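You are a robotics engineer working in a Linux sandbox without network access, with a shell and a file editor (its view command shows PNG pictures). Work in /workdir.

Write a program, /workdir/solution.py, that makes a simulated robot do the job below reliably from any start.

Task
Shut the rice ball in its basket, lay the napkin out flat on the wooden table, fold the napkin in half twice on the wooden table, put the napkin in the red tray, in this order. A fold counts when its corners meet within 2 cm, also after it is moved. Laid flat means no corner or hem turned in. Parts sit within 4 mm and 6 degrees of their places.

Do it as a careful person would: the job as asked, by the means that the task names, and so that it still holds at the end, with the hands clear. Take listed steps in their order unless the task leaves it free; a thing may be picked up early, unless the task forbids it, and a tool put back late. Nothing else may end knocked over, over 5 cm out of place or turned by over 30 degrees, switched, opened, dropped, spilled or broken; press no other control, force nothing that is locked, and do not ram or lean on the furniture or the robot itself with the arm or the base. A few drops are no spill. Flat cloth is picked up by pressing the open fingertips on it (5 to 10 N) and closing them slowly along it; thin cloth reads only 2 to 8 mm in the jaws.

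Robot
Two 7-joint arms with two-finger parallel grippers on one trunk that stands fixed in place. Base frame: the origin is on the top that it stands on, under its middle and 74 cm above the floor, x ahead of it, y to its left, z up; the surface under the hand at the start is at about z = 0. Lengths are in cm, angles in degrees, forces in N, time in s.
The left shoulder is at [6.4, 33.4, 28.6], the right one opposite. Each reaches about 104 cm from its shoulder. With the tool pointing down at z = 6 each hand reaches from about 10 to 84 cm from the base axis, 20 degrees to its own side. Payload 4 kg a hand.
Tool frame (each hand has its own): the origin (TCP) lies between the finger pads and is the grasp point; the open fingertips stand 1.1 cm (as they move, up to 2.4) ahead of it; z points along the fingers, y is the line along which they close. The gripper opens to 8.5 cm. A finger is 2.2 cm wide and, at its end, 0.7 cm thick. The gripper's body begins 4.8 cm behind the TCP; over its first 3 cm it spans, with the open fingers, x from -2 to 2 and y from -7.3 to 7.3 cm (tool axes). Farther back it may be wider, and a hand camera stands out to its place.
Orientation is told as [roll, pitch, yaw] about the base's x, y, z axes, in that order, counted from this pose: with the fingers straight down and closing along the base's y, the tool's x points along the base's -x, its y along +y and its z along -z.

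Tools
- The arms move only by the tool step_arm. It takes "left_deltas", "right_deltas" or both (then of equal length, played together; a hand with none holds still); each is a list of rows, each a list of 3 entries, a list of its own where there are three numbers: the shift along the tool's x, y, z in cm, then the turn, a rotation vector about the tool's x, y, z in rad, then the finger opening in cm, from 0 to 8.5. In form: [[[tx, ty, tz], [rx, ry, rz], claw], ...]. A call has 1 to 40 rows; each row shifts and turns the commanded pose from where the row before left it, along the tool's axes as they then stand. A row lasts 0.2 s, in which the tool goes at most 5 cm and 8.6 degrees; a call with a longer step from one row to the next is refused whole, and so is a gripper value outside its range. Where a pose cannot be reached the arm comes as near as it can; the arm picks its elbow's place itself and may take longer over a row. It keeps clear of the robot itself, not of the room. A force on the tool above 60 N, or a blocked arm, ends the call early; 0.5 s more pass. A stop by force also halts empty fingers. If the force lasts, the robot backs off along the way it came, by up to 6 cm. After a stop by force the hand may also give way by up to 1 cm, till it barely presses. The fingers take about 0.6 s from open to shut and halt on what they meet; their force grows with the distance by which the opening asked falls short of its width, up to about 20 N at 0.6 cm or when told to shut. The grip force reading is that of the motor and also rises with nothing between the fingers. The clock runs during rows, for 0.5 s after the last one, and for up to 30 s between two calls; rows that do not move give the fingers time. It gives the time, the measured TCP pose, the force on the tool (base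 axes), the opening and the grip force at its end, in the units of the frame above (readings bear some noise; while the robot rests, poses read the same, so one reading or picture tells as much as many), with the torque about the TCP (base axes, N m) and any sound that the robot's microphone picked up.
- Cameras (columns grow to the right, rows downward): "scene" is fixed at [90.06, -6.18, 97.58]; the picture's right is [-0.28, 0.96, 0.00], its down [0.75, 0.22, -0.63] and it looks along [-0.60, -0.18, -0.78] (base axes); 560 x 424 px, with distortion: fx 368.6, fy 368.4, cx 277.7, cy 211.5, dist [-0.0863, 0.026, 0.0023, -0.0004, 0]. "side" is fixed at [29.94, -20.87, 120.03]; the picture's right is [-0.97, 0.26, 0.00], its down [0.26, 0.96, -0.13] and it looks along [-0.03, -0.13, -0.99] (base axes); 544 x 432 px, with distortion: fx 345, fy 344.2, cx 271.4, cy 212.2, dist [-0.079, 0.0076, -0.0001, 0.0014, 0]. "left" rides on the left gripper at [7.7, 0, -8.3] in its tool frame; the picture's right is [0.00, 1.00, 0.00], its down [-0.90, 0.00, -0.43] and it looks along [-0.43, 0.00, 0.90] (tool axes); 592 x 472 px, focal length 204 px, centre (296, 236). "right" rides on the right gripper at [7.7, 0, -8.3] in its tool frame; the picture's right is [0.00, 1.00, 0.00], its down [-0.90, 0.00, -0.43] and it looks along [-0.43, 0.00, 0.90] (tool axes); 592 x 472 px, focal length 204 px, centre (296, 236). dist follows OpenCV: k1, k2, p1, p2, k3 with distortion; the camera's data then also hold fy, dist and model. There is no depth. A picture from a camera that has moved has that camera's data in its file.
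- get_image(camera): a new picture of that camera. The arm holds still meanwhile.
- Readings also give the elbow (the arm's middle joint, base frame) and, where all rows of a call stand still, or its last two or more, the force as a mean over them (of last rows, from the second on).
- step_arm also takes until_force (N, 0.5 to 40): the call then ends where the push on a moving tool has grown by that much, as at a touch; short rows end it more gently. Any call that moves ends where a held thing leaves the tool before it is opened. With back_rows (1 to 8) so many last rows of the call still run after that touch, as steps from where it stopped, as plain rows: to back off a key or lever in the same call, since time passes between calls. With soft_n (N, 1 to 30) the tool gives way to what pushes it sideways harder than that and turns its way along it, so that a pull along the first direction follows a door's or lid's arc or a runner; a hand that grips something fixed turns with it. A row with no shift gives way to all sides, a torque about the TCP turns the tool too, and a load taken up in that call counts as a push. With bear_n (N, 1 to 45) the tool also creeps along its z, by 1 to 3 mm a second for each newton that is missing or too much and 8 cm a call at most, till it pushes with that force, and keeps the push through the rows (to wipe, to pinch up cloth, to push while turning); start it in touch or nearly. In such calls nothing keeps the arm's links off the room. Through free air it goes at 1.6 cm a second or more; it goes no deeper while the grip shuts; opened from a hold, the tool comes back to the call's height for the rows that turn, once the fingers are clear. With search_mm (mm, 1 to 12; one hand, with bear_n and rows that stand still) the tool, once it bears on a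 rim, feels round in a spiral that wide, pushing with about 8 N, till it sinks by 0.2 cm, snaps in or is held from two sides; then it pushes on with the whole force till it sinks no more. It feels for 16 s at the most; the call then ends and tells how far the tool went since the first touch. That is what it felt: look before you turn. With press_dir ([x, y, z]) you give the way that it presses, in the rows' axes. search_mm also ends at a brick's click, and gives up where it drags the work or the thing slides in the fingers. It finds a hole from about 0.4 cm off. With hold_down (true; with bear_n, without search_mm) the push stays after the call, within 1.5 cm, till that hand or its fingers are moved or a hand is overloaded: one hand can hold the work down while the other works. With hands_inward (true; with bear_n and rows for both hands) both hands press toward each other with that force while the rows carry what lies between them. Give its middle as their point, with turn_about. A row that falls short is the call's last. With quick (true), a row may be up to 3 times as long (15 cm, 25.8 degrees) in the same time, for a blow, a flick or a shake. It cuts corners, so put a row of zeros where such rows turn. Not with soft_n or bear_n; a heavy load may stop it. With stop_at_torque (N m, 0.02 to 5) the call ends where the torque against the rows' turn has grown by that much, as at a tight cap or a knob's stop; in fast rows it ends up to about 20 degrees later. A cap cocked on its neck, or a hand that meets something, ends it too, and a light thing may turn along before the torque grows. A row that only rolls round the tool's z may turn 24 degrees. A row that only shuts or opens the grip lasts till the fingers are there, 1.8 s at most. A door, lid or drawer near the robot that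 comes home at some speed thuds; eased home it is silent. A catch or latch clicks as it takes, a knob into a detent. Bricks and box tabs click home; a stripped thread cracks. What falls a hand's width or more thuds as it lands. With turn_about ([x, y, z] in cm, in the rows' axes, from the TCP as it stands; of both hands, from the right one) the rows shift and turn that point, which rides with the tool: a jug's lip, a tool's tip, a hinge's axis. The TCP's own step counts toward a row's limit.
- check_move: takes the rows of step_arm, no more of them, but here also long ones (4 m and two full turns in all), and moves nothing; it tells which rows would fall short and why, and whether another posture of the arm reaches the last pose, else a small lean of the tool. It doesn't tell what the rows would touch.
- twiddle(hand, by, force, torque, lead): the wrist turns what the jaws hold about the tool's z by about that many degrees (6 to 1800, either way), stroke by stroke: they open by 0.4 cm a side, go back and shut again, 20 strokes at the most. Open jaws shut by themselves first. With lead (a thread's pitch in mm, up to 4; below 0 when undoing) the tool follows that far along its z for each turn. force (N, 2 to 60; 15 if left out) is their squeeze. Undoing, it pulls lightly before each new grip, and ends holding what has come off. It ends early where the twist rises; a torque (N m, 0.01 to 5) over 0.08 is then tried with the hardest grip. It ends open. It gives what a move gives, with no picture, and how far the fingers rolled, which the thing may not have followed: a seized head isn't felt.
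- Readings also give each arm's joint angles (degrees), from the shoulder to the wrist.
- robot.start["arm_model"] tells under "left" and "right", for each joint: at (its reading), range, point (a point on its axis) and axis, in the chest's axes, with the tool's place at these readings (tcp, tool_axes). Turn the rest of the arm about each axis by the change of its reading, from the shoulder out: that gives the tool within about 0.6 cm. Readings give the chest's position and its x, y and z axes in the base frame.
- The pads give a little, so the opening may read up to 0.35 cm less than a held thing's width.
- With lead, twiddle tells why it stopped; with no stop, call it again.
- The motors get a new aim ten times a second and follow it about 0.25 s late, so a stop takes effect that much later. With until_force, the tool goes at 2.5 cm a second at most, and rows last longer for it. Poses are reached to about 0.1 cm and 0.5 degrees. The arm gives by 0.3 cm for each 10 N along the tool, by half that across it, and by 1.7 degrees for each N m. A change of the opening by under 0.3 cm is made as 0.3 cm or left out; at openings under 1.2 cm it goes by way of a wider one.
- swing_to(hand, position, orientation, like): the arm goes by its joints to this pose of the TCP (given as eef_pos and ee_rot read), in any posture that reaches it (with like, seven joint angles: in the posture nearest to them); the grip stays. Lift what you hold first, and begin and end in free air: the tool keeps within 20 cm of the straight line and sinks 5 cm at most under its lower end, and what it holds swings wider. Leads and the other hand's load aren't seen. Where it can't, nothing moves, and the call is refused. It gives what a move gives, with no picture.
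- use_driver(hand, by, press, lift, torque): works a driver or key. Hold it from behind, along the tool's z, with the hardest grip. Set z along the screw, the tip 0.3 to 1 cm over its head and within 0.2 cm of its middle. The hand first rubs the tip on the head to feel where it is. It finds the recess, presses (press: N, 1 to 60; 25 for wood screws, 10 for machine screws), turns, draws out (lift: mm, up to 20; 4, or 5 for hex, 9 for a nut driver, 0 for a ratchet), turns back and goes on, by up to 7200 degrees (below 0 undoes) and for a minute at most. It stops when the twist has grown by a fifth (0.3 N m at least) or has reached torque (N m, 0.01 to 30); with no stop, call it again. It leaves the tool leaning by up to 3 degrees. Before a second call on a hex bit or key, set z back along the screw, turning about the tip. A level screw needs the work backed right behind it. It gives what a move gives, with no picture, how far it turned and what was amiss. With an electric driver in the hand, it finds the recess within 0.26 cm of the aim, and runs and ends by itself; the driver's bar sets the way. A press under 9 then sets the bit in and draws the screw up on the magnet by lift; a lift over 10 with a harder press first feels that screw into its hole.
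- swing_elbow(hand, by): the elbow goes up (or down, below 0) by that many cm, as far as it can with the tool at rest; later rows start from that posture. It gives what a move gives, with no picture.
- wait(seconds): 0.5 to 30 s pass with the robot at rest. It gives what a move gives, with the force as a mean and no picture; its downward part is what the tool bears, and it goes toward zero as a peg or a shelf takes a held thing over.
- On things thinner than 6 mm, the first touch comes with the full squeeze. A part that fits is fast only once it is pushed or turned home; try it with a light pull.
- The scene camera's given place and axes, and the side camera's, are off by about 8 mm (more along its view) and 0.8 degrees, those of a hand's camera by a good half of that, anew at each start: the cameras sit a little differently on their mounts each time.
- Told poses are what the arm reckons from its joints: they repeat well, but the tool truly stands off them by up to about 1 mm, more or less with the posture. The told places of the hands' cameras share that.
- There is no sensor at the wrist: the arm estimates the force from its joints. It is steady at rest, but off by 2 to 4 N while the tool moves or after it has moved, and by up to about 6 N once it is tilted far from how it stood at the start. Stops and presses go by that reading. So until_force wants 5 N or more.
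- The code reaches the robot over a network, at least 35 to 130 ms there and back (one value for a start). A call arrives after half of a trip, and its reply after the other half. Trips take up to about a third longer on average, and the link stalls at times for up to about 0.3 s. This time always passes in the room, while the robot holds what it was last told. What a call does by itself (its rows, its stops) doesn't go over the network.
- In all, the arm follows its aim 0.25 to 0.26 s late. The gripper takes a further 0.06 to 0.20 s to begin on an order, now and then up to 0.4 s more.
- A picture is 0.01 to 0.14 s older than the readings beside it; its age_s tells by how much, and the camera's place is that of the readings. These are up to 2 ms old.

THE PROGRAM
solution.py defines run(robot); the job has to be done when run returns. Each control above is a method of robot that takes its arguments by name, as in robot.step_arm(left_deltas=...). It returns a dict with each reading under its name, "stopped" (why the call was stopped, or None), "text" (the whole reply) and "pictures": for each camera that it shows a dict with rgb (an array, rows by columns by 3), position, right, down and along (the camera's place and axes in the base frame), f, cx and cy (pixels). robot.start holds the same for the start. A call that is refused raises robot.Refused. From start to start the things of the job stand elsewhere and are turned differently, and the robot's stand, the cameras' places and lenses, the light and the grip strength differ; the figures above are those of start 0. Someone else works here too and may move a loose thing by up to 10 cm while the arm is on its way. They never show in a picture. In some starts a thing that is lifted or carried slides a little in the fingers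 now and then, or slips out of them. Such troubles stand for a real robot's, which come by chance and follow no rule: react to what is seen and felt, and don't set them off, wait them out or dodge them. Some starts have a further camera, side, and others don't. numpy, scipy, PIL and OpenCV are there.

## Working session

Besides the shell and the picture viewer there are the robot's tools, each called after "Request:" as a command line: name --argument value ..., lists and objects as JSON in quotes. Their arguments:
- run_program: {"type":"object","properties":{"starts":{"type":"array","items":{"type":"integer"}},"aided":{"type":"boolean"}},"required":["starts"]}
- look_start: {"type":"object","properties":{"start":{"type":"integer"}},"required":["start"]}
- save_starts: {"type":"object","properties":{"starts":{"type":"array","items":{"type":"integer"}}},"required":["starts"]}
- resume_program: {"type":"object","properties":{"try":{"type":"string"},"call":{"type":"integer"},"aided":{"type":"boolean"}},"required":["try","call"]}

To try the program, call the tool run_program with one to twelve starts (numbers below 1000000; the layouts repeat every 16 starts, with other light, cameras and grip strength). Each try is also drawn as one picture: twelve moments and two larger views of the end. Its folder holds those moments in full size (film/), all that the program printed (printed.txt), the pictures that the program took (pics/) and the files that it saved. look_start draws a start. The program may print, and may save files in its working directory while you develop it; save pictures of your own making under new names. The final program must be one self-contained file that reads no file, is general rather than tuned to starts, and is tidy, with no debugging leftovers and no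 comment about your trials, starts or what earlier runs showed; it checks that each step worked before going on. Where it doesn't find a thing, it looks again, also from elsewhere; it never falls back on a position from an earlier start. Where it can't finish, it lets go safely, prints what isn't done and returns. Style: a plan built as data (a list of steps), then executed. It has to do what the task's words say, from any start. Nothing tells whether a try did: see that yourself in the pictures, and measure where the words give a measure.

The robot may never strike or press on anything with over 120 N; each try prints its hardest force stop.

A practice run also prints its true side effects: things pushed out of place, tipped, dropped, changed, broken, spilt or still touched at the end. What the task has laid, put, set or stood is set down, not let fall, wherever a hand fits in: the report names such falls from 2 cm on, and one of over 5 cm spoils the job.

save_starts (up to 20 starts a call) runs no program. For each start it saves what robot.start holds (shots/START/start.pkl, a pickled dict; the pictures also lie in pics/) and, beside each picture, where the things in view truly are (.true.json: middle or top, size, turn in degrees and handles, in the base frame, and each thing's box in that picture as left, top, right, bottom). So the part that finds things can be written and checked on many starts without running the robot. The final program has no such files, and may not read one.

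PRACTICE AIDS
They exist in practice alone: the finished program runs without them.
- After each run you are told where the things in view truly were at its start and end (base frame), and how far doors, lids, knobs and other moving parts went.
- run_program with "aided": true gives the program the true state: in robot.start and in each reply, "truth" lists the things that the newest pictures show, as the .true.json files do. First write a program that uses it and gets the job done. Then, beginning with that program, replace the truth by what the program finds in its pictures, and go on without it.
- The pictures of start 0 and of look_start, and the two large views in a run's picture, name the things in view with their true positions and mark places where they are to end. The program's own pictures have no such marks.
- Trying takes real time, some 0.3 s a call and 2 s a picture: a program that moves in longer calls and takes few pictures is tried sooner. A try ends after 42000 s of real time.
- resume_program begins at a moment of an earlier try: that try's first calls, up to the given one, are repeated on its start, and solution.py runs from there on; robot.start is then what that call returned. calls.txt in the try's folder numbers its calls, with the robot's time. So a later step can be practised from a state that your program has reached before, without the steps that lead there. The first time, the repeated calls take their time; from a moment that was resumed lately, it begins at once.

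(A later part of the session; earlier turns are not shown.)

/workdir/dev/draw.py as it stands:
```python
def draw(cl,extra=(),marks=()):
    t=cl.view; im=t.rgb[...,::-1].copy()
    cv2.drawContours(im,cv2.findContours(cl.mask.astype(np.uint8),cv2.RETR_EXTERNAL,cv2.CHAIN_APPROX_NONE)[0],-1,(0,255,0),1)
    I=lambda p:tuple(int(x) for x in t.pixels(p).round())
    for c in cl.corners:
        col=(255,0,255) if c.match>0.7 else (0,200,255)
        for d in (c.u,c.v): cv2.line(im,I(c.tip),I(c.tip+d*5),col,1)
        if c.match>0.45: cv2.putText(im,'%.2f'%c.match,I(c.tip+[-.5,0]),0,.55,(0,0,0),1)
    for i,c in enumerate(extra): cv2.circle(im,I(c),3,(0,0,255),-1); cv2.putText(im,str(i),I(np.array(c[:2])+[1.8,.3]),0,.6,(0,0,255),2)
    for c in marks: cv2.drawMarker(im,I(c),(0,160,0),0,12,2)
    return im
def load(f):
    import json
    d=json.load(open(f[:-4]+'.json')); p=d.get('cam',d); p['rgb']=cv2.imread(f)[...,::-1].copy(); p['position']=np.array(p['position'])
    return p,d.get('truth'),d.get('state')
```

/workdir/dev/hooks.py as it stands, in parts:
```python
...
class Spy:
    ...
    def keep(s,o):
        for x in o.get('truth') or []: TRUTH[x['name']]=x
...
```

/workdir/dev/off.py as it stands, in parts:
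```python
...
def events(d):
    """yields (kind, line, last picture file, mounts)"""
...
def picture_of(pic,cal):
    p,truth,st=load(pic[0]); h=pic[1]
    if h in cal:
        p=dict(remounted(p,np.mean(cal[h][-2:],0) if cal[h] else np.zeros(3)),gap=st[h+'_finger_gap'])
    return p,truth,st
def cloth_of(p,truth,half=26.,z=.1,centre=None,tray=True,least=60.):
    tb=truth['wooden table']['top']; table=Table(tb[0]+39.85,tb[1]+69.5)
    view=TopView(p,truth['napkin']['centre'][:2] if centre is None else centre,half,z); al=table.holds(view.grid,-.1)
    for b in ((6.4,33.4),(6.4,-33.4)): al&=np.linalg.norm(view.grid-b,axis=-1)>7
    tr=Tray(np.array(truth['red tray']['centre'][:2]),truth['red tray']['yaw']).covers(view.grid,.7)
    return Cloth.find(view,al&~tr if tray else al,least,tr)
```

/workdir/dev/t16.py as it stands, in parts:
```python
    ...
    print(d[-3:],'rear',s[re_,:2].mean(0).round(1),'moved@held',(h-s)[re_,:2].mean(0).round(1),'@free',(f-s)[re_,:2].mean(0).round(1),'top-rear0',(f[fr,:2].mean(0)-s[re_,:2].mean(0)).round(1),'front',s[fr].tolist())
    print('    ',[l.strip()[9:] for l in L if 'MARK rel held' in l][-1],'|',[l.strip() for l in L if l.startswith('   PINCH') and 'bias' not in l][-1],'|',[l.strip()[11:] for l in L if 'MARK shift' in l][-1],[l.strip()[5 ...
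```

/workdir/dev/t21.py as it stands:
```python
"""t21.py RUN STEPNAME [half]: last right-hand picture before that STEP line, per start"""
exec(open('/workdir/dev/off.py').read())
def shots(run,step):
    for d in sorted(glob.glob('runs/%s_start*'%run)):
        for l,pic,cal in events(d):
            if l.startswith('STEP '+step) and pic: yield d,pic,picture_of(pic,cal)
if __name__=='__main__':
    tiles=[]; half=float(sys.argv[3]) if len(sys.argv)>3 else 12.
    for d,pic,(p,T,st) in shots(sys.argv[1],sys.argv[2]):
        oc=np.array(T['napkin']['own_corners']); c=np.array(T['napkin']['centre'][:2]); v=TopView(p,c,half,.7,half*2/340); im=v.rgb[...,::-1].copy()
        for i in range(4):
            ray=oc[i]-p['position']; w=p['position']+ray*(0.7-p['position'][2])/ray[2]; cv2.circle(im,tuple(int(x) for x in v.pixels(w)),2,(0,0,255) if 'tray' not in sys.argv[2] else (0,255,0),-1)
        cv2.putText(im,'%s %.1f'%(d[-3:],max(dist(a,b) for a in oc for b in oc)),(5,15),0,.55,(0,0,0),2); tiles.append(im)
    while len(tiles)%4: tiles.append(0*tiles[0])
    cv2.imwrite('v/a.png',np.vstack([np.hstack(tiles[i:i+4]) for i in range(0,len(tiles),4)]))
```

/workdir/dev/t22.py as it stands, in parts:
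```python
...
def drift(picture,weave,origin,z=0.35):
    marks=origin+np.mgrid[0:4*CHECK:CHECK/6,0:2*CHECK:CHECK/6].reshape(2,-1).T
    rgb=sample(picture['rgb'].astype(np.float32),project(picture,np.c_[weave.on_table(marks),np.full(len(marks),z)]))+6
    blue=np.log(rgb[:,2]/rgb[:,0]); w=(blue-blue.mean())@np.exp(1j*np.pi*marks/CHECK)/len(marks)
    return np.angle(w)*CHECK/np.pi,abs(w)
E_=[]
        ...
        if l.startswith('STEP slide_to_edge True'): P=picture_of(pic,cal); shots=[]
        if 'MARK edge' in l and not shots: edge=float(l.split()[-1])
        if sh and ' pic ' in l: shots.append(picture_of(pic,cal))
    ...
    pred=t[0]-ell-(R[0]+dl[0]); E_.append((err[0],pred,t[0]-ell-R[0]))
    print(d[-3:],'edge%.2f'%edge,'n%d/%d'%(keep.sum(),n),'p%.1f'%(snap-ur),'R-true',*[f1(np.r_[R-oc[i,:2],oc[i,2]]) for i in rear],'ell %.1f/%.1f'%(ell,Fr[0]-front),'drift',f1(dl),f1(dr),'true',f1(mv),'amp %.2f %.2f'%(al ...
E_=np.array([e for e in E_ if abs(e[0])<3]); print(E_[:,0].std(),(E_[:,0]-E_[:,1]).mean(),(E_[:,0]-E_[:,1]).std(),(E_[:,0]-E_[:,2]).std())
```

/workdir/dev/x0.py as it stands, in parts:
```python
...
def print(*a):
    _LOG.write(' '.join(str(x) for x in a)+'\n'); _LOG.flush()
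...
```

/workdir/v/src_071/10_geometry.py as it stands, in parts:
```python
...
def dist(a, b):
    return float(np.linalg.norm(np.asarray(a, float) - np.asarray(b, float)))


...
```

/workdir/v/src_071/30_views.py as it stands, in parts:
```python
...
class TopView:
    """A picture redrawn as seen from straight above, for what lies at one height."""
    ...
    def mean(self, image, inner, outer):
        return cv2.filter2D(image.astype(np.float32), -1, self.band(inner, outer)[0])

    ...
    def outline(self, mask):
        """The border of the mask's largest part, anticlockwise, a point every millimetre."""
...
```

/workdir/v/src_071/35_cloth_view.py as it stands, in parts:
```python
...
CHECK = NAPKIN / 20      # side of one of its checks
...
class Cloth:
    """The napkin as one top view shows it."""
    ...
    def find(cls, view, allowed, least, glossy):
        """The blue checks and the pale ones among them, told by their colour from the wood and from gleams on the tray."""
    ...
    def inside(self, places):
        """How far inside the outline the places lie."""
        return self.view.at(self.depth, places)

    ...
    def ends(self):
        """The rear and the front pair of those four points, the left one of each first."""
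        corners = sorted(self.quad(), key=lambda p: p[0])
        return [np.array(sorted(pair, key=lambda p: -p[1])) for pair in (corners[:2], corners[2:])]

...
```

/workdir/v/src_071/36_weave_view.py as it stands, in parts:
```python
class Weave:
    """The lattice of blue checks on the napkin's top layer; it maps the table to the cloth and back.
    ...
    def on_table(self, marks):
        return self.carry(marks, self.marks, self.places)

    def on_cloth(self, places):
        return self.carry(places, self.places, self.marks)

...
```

```bash
cd /workdir; sed -i 's/return np.angle(w)\*CHECK\/np.pi,abs(w)/return np.angle(w)*CHECK\/np.pi,abs(w).min()/' dev/t22.py; python3 dev/t22.py
```

```text
160 edge0.08 n45/45 p0.1 R-true (-0.4 0.5 2.3) (-0.5 1.0 1.8) ell 3.0/3.3 drift (-0.2 -0.0) (-0.2 -0.7) true (0.1 0.0) amp 0.03 0.07 err (0.2 0.2) pred -2.3 y 0.3
161 edge-0.13 n47/48 p0.2 R-true (0.4 0.1 0.7) (-0.5 0.2 1.7) ell 1.2/2.7 drift (0.1 0.8) (-0.0 0.2) true (0.0 0.0) amp 0.06 0.08 err (1.0 0.1) pred -0.7 y -1.1
162 edge-0.25 n45/45 p0.2 R-true (-0.3 0.8 1.0) (-1.1 0.7 2.0) ell 2.7/3.1 drift (0.6 0.7) (0.5 -0.2) true (0.2 0.1) amp 0.06 0.07 err (-1.3 -0.5) pred -2.3 y -0.8
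163 edge-0.07 n45/45 p0.0 R-true (-0.1 0.6 0.1) (-0.4 0.1 0.1) ell 1.8/2.5 drift (1.1 1.0) (0.6 0.1) true (0.7 0.3) amp 0.06 0.07 err (-0.3 -0.7) pred -1.5 y -1.2
164 edge-0.24 n45/47 p0.1 R-true (-0.4 0.8 0.1) (-0.5 0.4 0.1) ell 2.3/2.9 drift (0.4 0.3) (0.2 -0.3) true (0.0 0.0) amp 0.07 0.06 err (0.6 -1.1) pred -1.4 y -0.8
165 edge-0.15 n45/45 p0.3 R-true (0.3 0.4 0.1) (-0.2 0.3 1.0) ell 2.5/2.5 drift (0.2 0.1) (0.2 -0.3) true (0.0 0.0) amp 0.07 0.07 err (-0.6 -0.1) pred -2.2 y -0.4
166 edge-0.06 n45/45 p-0.1 R-true (-0.2 0.0 0.1) (-0.6 0.3 0.1) ell 1.4/2.9 drift (0.2 1.1) (-0.1 0.3) true (0.0 0.0) amp 0.07 0.06 err (0.1 -0.5) pred -0.4 y -1.3
167 edge-0.01 n45/45 p0.6 R-true (0.6 0.4 0.1) (-0.4 -0.0 0.3) ell 1.2/1.8 drift (1.0 -0.8) (1.6 -0.8) true (1.4 -0.8) amp 0.09 0.06 err (8.2 -2.8) pred -0.8 y 0.7
168 edge0.05 n45/45 p0.4 R-true (0.8 0.3 0.1) (0.6 -0.2 0.2) ell 2.2/2.6 drift (0.5 0.3) (0.9 -0.5) true (0.7 -0.4) amp 0.05 0.06 err (0.8 -0.8) pred -2.1 y -0.4
169 edge0.03 n45/45 p0.1 R-true (0.7 0.1 0.1) (0.4 -0.3 0.8) ell 2.3/2.9 drift (0.8 -0.2) (1.2 -0.2) true (1.0 -0.4) amp 0.07 0.07 err (-1.2 -0.5) pred -2.7 y 0.2
170 edge-0.32 n46/47 p0.0 R-true (-0.1 0.0 0.7) (-0.3 0.4 0.1) ell 1.6/3.1 drift (-0.0 0.3) (0.2 -0.8) true (0.0 -0.1) amp 0.07 0.04 err (0.0 0.1) pred -0.9 y -0.4
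171 edge-0.09 n45/47 p0.3 R-true (0.3 0.5 0.1) (-0.3 0.3 1.2) ell 2.5/2.4 drift (0.2 0.1) (0.2 -0.4) true (0.0 0.0) amp 0.07 0.06 err (-0.4 -0.7) pred -1.9 y -0.3
0.7221982054352419 1.5650680153681913 0.6606769830803305 0.8004012690968276
```

```bash
cd /workdir; cat > dev/t23.py <<'E'
exec(open('/workdir/dev/off.py').read())
f1=lambda v:'(%s)'%' '.join('%.1f'%x for x in v)
for d in sorted(glob.glob('runs/%s_start*'%sys.argv[1])):
    on=False; out=[]
    for l,pic,cal in events(d):
        if 'MARK edge' in l: edge=float(l.split()[-1])
        if l.startswith('STEP turn_to_edge True'): P=picture_of(pic,cal); on=True; e=edge
        if on and 'MARK rel held' in l: out.append(' '.join(f1(eval(x)) for x in re.findall(r'l c\d (\[.*?\])',l)))
        if on and 'PINCH' in l: out.append(l.split('PINCH')[1])
    p,T,st=P; front=T['wooden table']['top'][0]+39.85+e
    view=TopView(p,T['napkin']['centre'][:2],25,.5); cloth=Cloth.find(view,view.grid[...,0]<front-.1,60,np.zeros(view.seen.shape,bool))
    w=Weave(cloth); keep=cloth.inside(w.places)>0.65; n=len(w.marks); w.places,w.marks=w.places[keep],w.marks[keep]
    o=w.on_cloth(cloth.outline[::3]); (ur,vr),(_,vl)=np.percentile(o,[8,92],axis=0)
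    snap=(np.round((ur+.25)/CHECK-.5)+.5)*CHECK
    F,Fr=w.on_table(np.array([[snap+17.5,vl],[snap+17.5,vr]])); oc=np.array(T['napkin']['own_corners'])
    print(d[-3:],'n%d/%d'%(keep.sum(),n),'p%.1f'%(snap-ur),'ell %.1f/%.1f'%(F[0]-front,Fr[0]-front),*[f1(c-[front,F[1],0]) for c in oc],'|',*out)
E
python3 dev/t23.py 071; python3 dev/t21.py 071 put_in_tray 14
```

```text
160 n20/20 p0.3 ell 2.6/2.3 (2.0 -0.8 0.1) (2.2 -0.7 0.0) (2.1 -0.5 -0.2) (1.6 -0.5 -0.4) |  [0.33,0.44]
 (-0.2 -0.1 -2.0) (-0.3 0.1 -2.1) (-0.1 0.1 -2.1) (0.4 0.2 -2.0)
161 n20/20 p0.3 ell 1.9/2.6 (1.2 0.6 -1.0) (2.0 0.1 0.4) (1.9 -1.0 -0.5) (1.9 0.4 0.1) |  [0.32,0.36]
 (0.9 0.2 -3.2) (0.2 -0.1 -3.3) (0.1 -0.0 -2.3) (0.5 0.0 -3.4)
162 n23/24 p0.1 ell 1.4/2.7 (2.8 -1.6 0.1) (2.1 -0.4 0.4) (1.7 -0.2 0.7) (2.3 -1.4 0.0) |  [0.41,0.44]
 (-0.7 0.1 -1.6) (0.3 0.1 -2.9) (0.6 -0.1 -3.2) (-0.2 0.1 -1.7)
163 n24/25 p0.1 ell 1.7/2.1 (2.0 -0.6 0.7) (2.5 -1.1 -0.7) (2.0 -0.8 -0.7) (1.8 -0.6 0.8) |  [0.36,0.44]
 (0.4 0.0 -2.9) (-0.4 0.1 -2.3) (0.0 0.2 -2.3) (0.5 -0.1 -2.9)
164 n20/20 p0.1 ell 1.6/2.6 (1.6 -0.4 -1.2) (2.3 -0.2 -1.0) (2.2 -0.3 0.0) (0.6 -1.4 0.4) |  [0.32,0.39]
 (0.1 0.0 -2.5) (-0.3 -0.0 -3.0) (0.2 -0.1 -2.9) (1.4 -0.1 -1.4)
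165 n20/22 p0.3 ell 2.2/3.1 (2.2 -1.0 -0.8) (2.2 -0.3 -0.9) (2.0 -0.1 -0.2) (1.9 -0.6 -0.9) |  [0.47,0.43]
 (-0.3 0.1 -2.1) (-0.2 -0.1 -3.0) (0.1 -0.1 -3.2) (0.2 0.2 -2.3)
166 n20/24 p0.2 ell 2.0/2.5 (1.8 -0.5 0.1) (1.9 0.1 -0.9) (1.3 -0.3 -1.2) (2.1 -0.0 0.2) |  [0.32,0.48]
 (0.4 -0.1 -2.4) (-0.1 0.0 -3.0) (0.4 0.1 -2.1) (0.0 -0.2 -2.9)
167 n2/2 p0.1 ell 6.5/6.5 (2.0 4.2 0.5) (1.3 5.2 0.0) (0.9 5.8 0.0) (-7.0 -9.4 0.8) |  [0.36,0.81]
 (0.1 0.0 -1.8) (1.0 -0.0 -2.7) (1.4 1.2 -2.6)
168 n20/20 p0.2 ell 1.9/2.5 (1.8 -0.7 0.7) (1.9 -0.9 0.5) (2.4 0.0 -0.5) (1.9 0.2 -0.4) |  [0.28,0.4]
 (0.4 -0.1 -2.2) (-0.1 -0.0 -2.6) (-0.3 0.0 -2.7) (0.3 0.1 -2.7)
169 n20/20 p0.0 ell 1.4/2.4 (1.2 0.1 1.0) (1.9 0.5 0.3) (2.0 -1.1 0.0) (1.6 -0.9 -0.2) |  [0.29,0.88]
 (1.1 -0.0 -3.3) (0.5 -0.0 -3.5) (0.1 0.0 -2.0) (0.6 0.1 -1.9)
170 n20/20 p0.2 ell 2.0/2.9 (1.4 -0.0 -1.0) (2.3 0.2 0.1) (2.4 -0.1 0.0) (2.2 -0.1 0.3) |  [0.32,0.4]
 (0.5 0.0 -2.8) (0.0 -0.1 -3.4) (-0.2 -0.1 -3.1) (-0.2 -0.2 -3.0)
171 n24/24 p0.2 ell 0.8/2.0 (2.5 -0.6 -0.4) (1.8 -0.1 -0.2) (1.5 -0.5 0.0) (1.6 -0.2 -0.9) |  [0.41,0.43]
 (-0.2 0.1 -2.4) (0.6 0.0 -3.2) (0.9 -0.1 -3.0) (0.5 0.2 -2.5)
```

View /workdir/v/a.png

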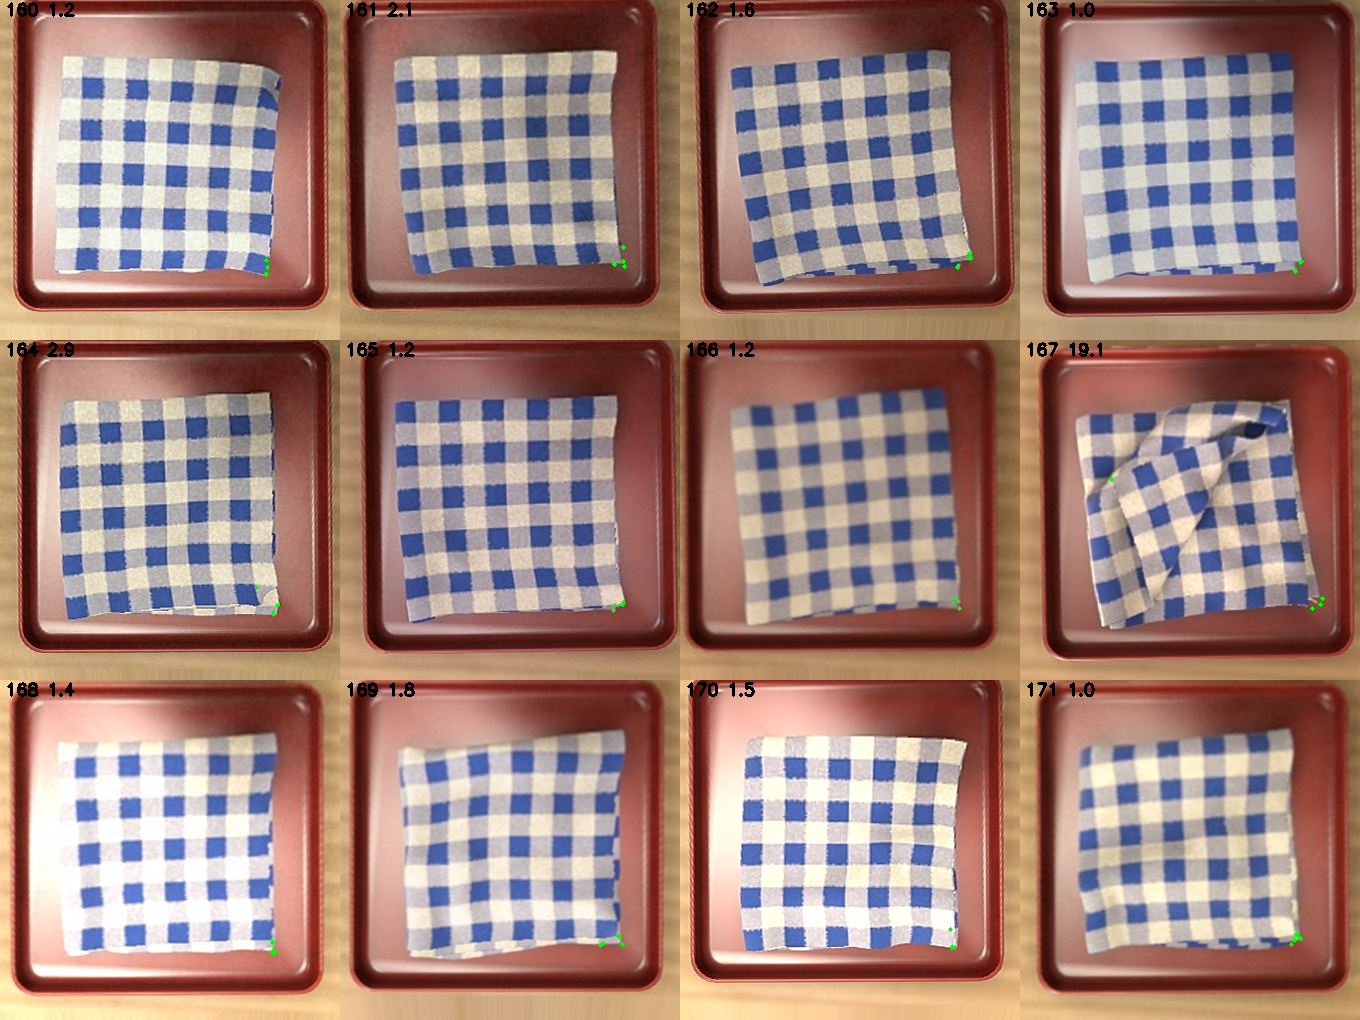

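```bash
cd /workdir; python3 - <<'E'
s=open('dev/t22.py').read()
s=s.replace("        if 'MARK edge' in l and not shots","        if l.startswith('STEP fold_once True'): P0=picture_of(pic,cal)\n        if 'MARK edge' in l and not shots")
s=s[:s.index("    pred=")]+'''    c0=cloth_of(P0[0],P0[1],25.,.2); r0,f0=c0.ends(); Lo=dist(r0[0],f0[0]); c1=cloth_of(p,T,25.,.2); Ro=c1.ends()[0][0]
    e=err[0] if d[-3:]!='164' else .15
    if abs(e)<3: E_.append((e,t[0]-R[0],t[0]-Ro[0],dl[0],ell,Ro[0]+Lo-front,err[1] if d[-3:]!='164' else -.35,t[1]-Ro[1],t[1]-R[1],dl[1],mv[0]))
E_=np.array(E_); e,tl,to,dl,el,eo,ey,yo,yl,dy,mv=E_.T; print(E_.round(1))
for name,pr in dict(none=0*e,lat=tl,latd=tl-dl,latd_e=tl-dl-el,latd_h=tl-dl-el/2,out=to,outd=to-dl,out_e=to-eo,outd_e=to-dl-eo,outd_h=to-dl-eo/2,outm_e=to-mv-eo,mix=(tl+to)/2-dl-(el+eo)/2).items(): print(name,'%.2f %.2f'%((e-pr).mean(),(e-pr).std()))
for name,pr in dict(none=0*e,yo=yo,yl=yl,yod=yo-dy,yld=yl-dy).items(): print('y',name,'%.2f %.2f'%((ey-pr).mean(),(ey-pr).std()))
'''
open('dev/t24.py','w').write(s)
E
python3 dev/t24.py
```

```text
[[ 0.2  0.4  0.6 -0.2  3.   2.8  0.2 -2.3 -2.  -0.   0.1]
 [ 1.   0.6  0.7  0.1  1.2  2.2  0.1 -2.5 -2.6  0.8  0. ]
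 [-1.3  0.9  0.8  0.6  2.7  2.6 -0.5 -2.3 -2.4  0.7  0.2]
 [-0.3  1.4  0.8  1.1  1.8  1.7 -0.7 -2.3 -2.5  1.   0.7]
 [ 0.2  1.2  0.8  0.4  2.3  2.4 -0.4 -2.4 -2.8  0.3  0. ]
 [-0.6  0.6  0.9  0.2  2.5  2.8 -0.1 -2.4 -2.6  0.1  0. ]
 [ 0.1  1.3  0.7  0.2  1.4  1.9 -0.5 -2.3 -2.5  1.1  0. ]
 [ 0.8  0.6  0.7  0.5  2.2  1.4 -0.8 -2.4 -2.4  0.3  0.7]
 [-1.2  0.3  0.7  0.8  2.3  2.1 -0.5 -2.4 -2.3 -0.2  1. ]
 [ 0.   0.7  0.7 -0.   1.6  1.9  0.1 -2.2 -2.4  0.3  0. ]
 [-0.4  0.8  0.9  0.2  2.5  2.4 -0.7 -2.5 -2.5  0.1  0. ]]
none -0.15 0.69
lat -0.96 0.75
latd -0.61 0.62
latd_e 1.52 0.65
latd_h 0.45 0.57
out -0.87 0.74
outd -0.53 0.65
out_e 1.32 0.70
outd_e 1.66 0.49
outd_h 0.56 0.54
outm_e 1.56 0.56
mix 1.59 0.50
y none -0.34 0.33
y yo 2.02 0.34
y yl 2.12 0.34
y yod 2.43 0.45
y yld 2.53 0.53
```

```bash
cd /workdir && wc -l src/* && cat src/10_geometry* src/20_rig*
```

```text
   90 src/10_geometry.py
  266 src/20_rig.py
  155 src/30_views.py
  121 src/32_things_view.py
   93 src/35_cloth_view.py
  103 src/36_weave_view.py
  148 src/50_cloth_hands.py
  149 src/60_job.py
  183 src/65_basket.py
  230 src/70_flatten.py
  287 src/80_folds.py
   62 src/90_plan.py
 1887 total
from collections import namedtuple

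import cv2
import numpy as np
from scipy.ndimage import gaussian_filter1d, maximum_filter1d
from scipy.optimize import least_squares
from scipy.spatial.transform import Rotation

# ---------------------------------------------------------------- geometry

HANDS = ("left", "right")
SIDE = {"left": 1, "right": -1}
OTHER = {"left": "right", "right": "left"}
TOOL_DOWN = np.diag([-1.0, 1.0, -1.0])
CAMERA_ON_TOOL = np.array([7.7, 0.0, -8.3])
WRIST_TO_TCP = 31.0
SHUT_TIP = 2.45          # how far the shut fingertips stand ahead of the TCP
FINGER_WIDTH = 2.2
FINGER_THICKNESS = 0.7
FINGERTIP_EDGES = np.array([[-1.1, 0.0, 1.1], [0.96, 0.0, 1.1]])     # of the open jaws, far from the camera and near it


class Failed(Exception):
    """A step cannot be finished."""


def unit(v):
    v = np.asarray(v, float)
    return v / (np.linalg.norm(v) + 1e-12)


def dist(a, b):
    return float(np.linalg.norm(np.asarray(a, float) - np.asarray(b, float)))


def heading(v):
    return float(np.degrees(np.arctan2(v[1], v[0])))


def toward(degrees):
    return np.array([np.cos(np.radians(degrees)), np.sin(np.radians(degrees))])


def left_of(v):
    return np.array([-v[1], v[0]])


def cross(a, b):
    return a[..., 0] * b[..., 1] - a[..., 1] * b[..., 0]


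def wrap(angle, period=360.0):
    return (angle + period / 2) % period - period / 2


class Pose(namedtuple("Pose", "p yaw lean")):
    """TCP place, heading, and the fingers' lean as a level vector in degrees."""

    @property
    def tilt(self):
        return Rotation.from_rotvec([self.lean[1], -self.lean[0], 0.0], degrees=True)

    @property
    def axes(self):
        return (self.tilt * Rotation.from_euler("z", self.yaw, degrees=True)).as_matrix() @ TOOL_DOWN

    @property
    def camera(self):
        return self.p + self.axes @ CAMERA_ON_TOOL

    @property
    def tips(self):
        return self.p + self.axes[:, 2] * SHUT_TIP

    def shifted(self, xy=(0.0, 0.0), z=0.0):
        return self._replace(p=self.p + np.r_[xy, z])

    def at_height(self, z):
        return self._replace(p=np.r_[self.p[:2], z])


def pose(xy, z, yaw, lean=(0.0, 0.0)):
    return Pose(np.r_[np.asarray(xy, float)[:2], z], float(yaw), np.asarray(lean, float))


def tip_pose(xy, height, yaw, lean=(0.0, 0.0)):
    """The pose that has the shut fingertips over xy, that high above the table."""
    at = pose(xy, height, yaw, lean)
    edge = FINGER_WIDTH / 2 * abs(at.axes[2, 0]) + FINGER_THICKNESS * abs(at.axes[2, 1])
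    return at._replace(p=at.p - at.axes[:, 2] * SHUT_TIP + [0.0, 0.0, edge])


# ---------------------------------------------------------------- the arms

class Arm:
    """Kinematics of one arm, from the model that the robot reports."""

    def __init__(self, start, hand):
        model = start["arm_model"][hand]
        origin, frame = np.array(start["chest position"]), np.array(start["chest axes"])
        self.zero = np.array(model["at"], float)
        self.points = origin + np.array(model["point"]) @ frame
        self.axes = np.array([unit(a) for a in np.array(model["axis"]) @ frame])
        self.tcp = origin + np.array(model["tcp"]) @ frame
        self.tool = (np.array(model["tool_axes"]) @ frame).T
        self.base = self.points[0, :2]
        self.shoulder = np.r_[self.base, self.points[1, 2]]

    def forward(self, joints):
        turn, shift = np.eye(3), np.zeros(3)
        steps = Rotation.from_rotvec(self.axes * (joints - self.zero)[:, None], degrees=True)
        for step, point in zip(steps.as_matrix(), self.points):
            shift = shift + turn @ (point - step @ point)
            turn = turn @ step
        return turn @ self.tcp + shift, turn @ self.tool

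    def bearing(self, p):
        return heading(np.asarray(p)[:2] - self.base)

    def elbow(self, at):
        """The wrist's and the elbow's place for a pose, with the elbow straight above the line to the wrist."""
        wrist = at.p - at.axes[:, 2] * WRIST_TO_TCP
        out = wrist - self.shoulder
        far, upper, fore = np.linalg.norm(out), dist(*self.points[[1, 3]]), dist(*self.points[[3, 5]])
        rise = np.arcsin(out[2] / far) + np.arccos(np.clip((upper ** 2 + far ** 2 - fore ** 2) / (2 * upper * far), -1, 1))
        return wrist, self.shoulder + upper * np.r_[unit(out[:2]) * np.cos(rise), np.sin(rise)]

    def stop(self, at):
        """The heading at which the last joint would stand at its stop."""
        wrist, elbow = self.elbow(at)
        out = unit(wrist[:2] - self.base)
        forearm = np.r_[out * max((wrist - elbow)[:2] @ out, 10.0), wrist[2] - elbow[2]]
        return heading(out) + wrap(heading(at.tilt.inv().apply(forearm)) - heading(out))

    def unwind(self, at):
        """The same pose, its heading counted within the range of the last joint."""
        stop = self.stop(at)
        return at._replace(yaw=stop + (at.yaw - stop) % 360.0)

    def wrist_room(self, at):
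        """Degrees left before the last joint's stop; the heading is taken as it is counted."""
        return 175.0 - abs(at.yaw - self.stop(at) - 180.0)

    def cramped(self, at):
        """Whether the wrist is too near the shoulder, or the elbow swings out toward the walls behind and on the left."""
        wrist, elbow = self.elbow(at)
        reach = (elbow - self.shoulder)[:2] @ unit(wrist[:2] - self.base)
        return dist(wrist, self.shoulder) < 25.5 or reach < -9.0 or elbow[1] > abs(self.base[1]) + 1.5

    def posture(self, at, near, swivel):
        """Joint angles for a pose, near the given ones, with the third joint at that swivel."""
        goal = at.axes

        def miss(free):
            p, axes = self.forward(np.insert(free, 2, swivel))
            return np.r_[p - at.p, 20.0 * Rotation.from_matrix(axes @ goal.T).as_rotvec()]

        return np.insert(least_squares(miss, np.delete(near, 2), max_nfev=30).x, 2, swivel)

    def upright_posture(self, at):
        """Joint angles for a pose with the elbow straight above the line to the hand."""
        at, sense = self.unwind(at), self.axes[0, 2]
        near = [sense * self.bearing(at.p), 25.0, 0.0, 95.0, 0.0, 60.0, sense * (at.yaw - self.stop(at) - 180.0)]
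        return self.posture(at, near, 0.0)


class Rig:
    """Moves the hands through poses in the base frame and keeps the last readings."""

    def __init__(self, robot):
        self.robot = robot
        self.state = robot.start
        self.arms = {h: Arm(robot.start, h) for h in HANDS}
        self.asked = {h: min(8.5, self.gap(h)) if self.gap(h) > 1.0 else 0.0 for h in HANDS}
        self.mounts = {h: np.zeros(3) for h in HANDS}

    def gap(self, hand):
        return self.state[hand + "_finger_gap"]

    def force(self, hand):
        return np.array(self.state.get(hand + "_mean force", self.state[hand + "_force"]))

    def pose(self, hand):
        turn = Rotation.from_euler("xyz", self.state[hand + "_ee_rot"], degrees=True)
        down = turn.apply([0.0, 0.0, -1.0])
        lean = unit(down[:2]) * np.degrees(np.arccos(np.clip(-down[2], -1.0, 1.0)))
        level = Rotation.from_rotvec([lean[1], -lean[0], 0.0], degrees=True).inv() * turn
        at = Pose(np.array(self.state[hand + "_eef_pos"], float), heading(level.apply([1, 0, 0])), lean)
        arm = self.arms[hand]
        counted = arm.stop(at) + 180.0 + arm.axes[0, 2] * self.state[hand + "_joint angles"][6]
        return at._replace(yaw=counted + wrap(at.yaw - counted))

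    def picture(self, camera):
        picture = self.robot.get_image(camera=camera)["pictures"][camera]
        if camera not in HANDS: return picture  #DEV
        return dict(remounted(picture, self.mounts[camera]), gap=self.gap(camera))

    def wait(self, seconds):
        self.state = self.robot.wait(seconds=seconds)

    def play(self, rows, **options):
        """Runs rows for one or both hands; tells whether they ran without a stop."""
        count = len(next(iter(rows.values())))
        for i in range(0, count, 40):
            part = {h + "_deltas": r[i:i + 40] for h, r in rows.items()}
            self.state = self.robot.step_arm(**part, **options)
            if self.state["stopped"]:
                return False
        return True

    def fingers(self, hands, gaps, drifts=None, **options):
        """Steps the fingers through the given openings; a hand with a drift moves that far in step with them."""
        rows = {}
        for hand in hands:
            shares = np.diff([self.asked[hand], *gaps]) / (gaps[-1] - self.asked[hand] or 1.0)
            shift = np.r_[(drifts or {}).get(hand, np.zeros(2)), 0.0][:3] @ self.pose(hand).axes
            rows[hand] = [[(share * shift).tolist(), [0.0] * 3, float(gap)] for share, gap in zip(shares, gaps)]
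            self.asked[hand] = float(gaps[-1])
        return self.play(rows, **options)

    def rows(self, ways, speed):
        """Rows along waypoints, in step for all hands given and eased at both ends."""
        knots = {h: np.array([np.r_[w.p, w.yaw, w.lean] for w in [self.pose(h), *map(self.arms[h].unwind, way)]])
                 for h, way in ways.items()}
        legs = 1e-3
        for k in knots.values():
            d = np.diff(k, axis=0)
            shift = np.linalg.norm(d[:, :3], axis=1) / speed
            turn = np.linalg.norm(d[:, 3:], axis=1) / 8.0
            legs = np.maximum(legs, np.maximum(shift, turn))
        marks = np.r_[0.0, np.cumsum(legs)]
        count = 1
        while True:
            pace = np.minimum(np.minimum(np.arange(count), np.arange(count)[::-1]) + 1, 3) / 3.0
            if pace.sum() >= marks[-1]:
                break
            count += 1
        along = np.r_[0.0, np.cumsum(pace)] / pace.sum() * marks[-1]
        rows = {}
        for hand, k in knots.items():
            line = np.array([np.interp(along, marks, column) for column in k.T]).T
            poses = [Pose(v[:3], v[3], v[4:]) for v in line]
            rows[hand] = [[(a.axes.T @ (b.p - a.p)).tolist(),
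                           Rotation.from_matrix(a.axes.T @ b.axes).as_rotvec().tolist(),
                           self.asked[hand]] for a, b in zip(poses, poses[1:])]
        return rows

    def arrived(self, hand, goal):
        now = self.pose(hand)
        return dist(now.p, goal.p) < 1.0 and np.trace(now.axes.T @ goal.axes) > 2.99

    def sweep(self, ways, speed=4.0, gap=None, **options):
        """Moves through waypoints (speed in cm a row); tells whether the hands arrived."""
        if gap is not None:
            self.asked.update({h: float(gap) for h in ways})
        self.play(self.rows(ways, speed), **options)
        return all(self.arrived(h, way[-1]) for h, way in ways.items())

    def go(self, hand, *way, **options):
        return self.sweep({hand: way}, **options)

    def elbow_sag(self, hand):
        """How far the elbow stands off the upright plane through shoulder and wrist."""
        arm, now = self.arms[hand], self.pose(hand)
        out = unit((now.p - now.axes[:, 2] * WRIST_TO_TCP)[:2] - arm.base)
        return abs(cross(out, np.array(self.state[hand + "_elbow"][:2]) - arm.base))

    def raise_elbow(self, hand):
        if self.elbow_sag(hand) > 7.0:
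            self.state = self.robot.swing_elbow(hand=hand, by=20.0)

    def swing(self, hand, at, joints):
        """Takes the arm by its joints to a pose in that posture; tells whether it could."""
        turn = Rotation.from_matrix(at.axes @ TOOL_DOWN).as_euler("xyz", degrees=True)
        try:
            self.state = self.robot.swing_to(hand=hand, position=at.p.tolist(), orientation=turn.tolist(), like=joints.tolist())
        except self.robot.Refused:
            return False
        return True

    def tuck_elbow(self, hand):
        """Swivels the elbow inward, ahead of a move that lets it drift outward."""
        at = self.pose(hand)
        self.swing(hand, at, self.arms[hand].posture(at, self.state[hand + "_joint angles"], 20.0))

    def plain_way(self, hand, goal):
        """Whether the hand can go straight to the pose with no risk of the elbow drifting aside."""
        arm, now = self.arms[hand], self.pose(hand)
        swing = wrap(arm.bearing(goal.p) - arm.bearing(now.p))
        return abs(swing) < 60.0 and abs(goal.yaw - now.yaw - swing) < 100.0 and self.elbow_sag(hand) < 8.0

    def travel(self, hand, goal, gap=None, over=14.0):
        """Takes an empty hand to a pose through free air, with its elbow upright."""
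        arm, now = self.arms[hand], self.pose(hand)
        goal = arm.unwind(goal)
        top = goal.at_height(max(goal.p[2], over))
        way = [now.at_height(over)] if now.p[2] < over - 1.0 else []
        if not self.plain_way(hand, goal):
            if way:
                self.go(hand, *way)
            way = []
            if not self.swing(hand, top, arm.upright_posture(top)):
                self.raise_elbow(hand)
        return self.go(hand, *way, top, goal, speed=4.8, gap=gap)

    def travel_all(self, goals, gap=None, over=10.0):
        """Takes empty hands to their poses: together where the way is plain, else one after the other."""
        goals = {h: self.arms[h].unwind(g) for h, g in goals.items()}
        if len(goals) > 1 and all(self.plain_way(h, g) for h, g in goals.items()):
            ways = {h: [at.at_height(max(over, at.p[2])) for at in (self.pose(h), g)] + [g] for h, g in goals.items()}
            if self.sweep(ways, 4.8, gap=gap):
                return True
        order = sorted(goals, key=lambda h: -min(dist(self.pose(other).p[:2], goals[h].p[:2]) for other in HANDS if other != h))
        late = [h for h in order if not self.travel(h, goals[h], gap=gap, over=over)]
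        return all([self.travel(h, goals[h], gap=gap, over=over) for h in late])

    def rise(self, hands, by=9.0):
        self.sweep({h: [self.pose(h).shifted(z=by)] for h in hands})

    def pick_yaw(self, hand, xy, yaw, turn=0.0, later=()):
        """The heading or its opposite, whichever leaves the wrist room, also after a turn at the later places."""
        arm, now = self.arms[hand], self.pose(hand).yaw

        def worth(choice):
            first = arm.unwind(pose(xy, 5.0, choice))
            rooms = [arm.wrist_room(at) for at in [first] + [pose(place, 5.0, first.yaw + turn) for place in later]]
            return min(*rooms, 45.0) - 0.05 * abs(first.yaw - now), first.yaw

        return max(worth(yaw), worth(yaw + 180.0))[1]

    def reachable(self, hand, xy, height, yaw, level=True):
        """A fingertip pose that leans, if need be, to keep the wrist off the arm's own column.

        With level, it leans only so that both open fingertips stay equally high; else the fingers point backward.
        """
        arm = self.arms[hand]
        way = toward(yaw) * np.sign((arm.base - np.asarray(xy)[:2]) @ toward(yaw)) if level else toward(180.0)
        for lean in range(0, 31, 2):
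            at = tip_pose(xy, height, yaw, way * lean)
            if not arm.cramped(at):
                break
        return at

    def free_yaw(self, hand, xy, multiple=1):
        """The heading nearest to the present one that leaves the wrist room over xy."""
        arm, now = self.arms[hand], self.pose(hand).yaw
        free = [yaw for yaw in range(-180, 541, multiple) if arm.wrist_room(pose(xy, 5.0, yaw)) > 35.0]
        return min(free, key=lambda yaw: abs(yaw - now))

    def look_pose(self, hand, xy, height, yaw=None, lean=3.0):
        """The pose that has the hand's camera at that height over xy, or as little beyond it as the arm needs."""
        arm, yaw = self.arms[hand], self.free_yaw(hand, xy) if yaw is None else yaw
        at = pose(xy, height, yaw, -lean * toward(yaw))
        at = at._replace(p=at.p - at.axes @ CAMERA_ON_TOOL)
        further = [at.shifted(step * unit(xy - arm.base + (5.0, 0.0))) for step in range(25)]
        return next((at for at in further if not arm.cramped(at)), further[0])
```

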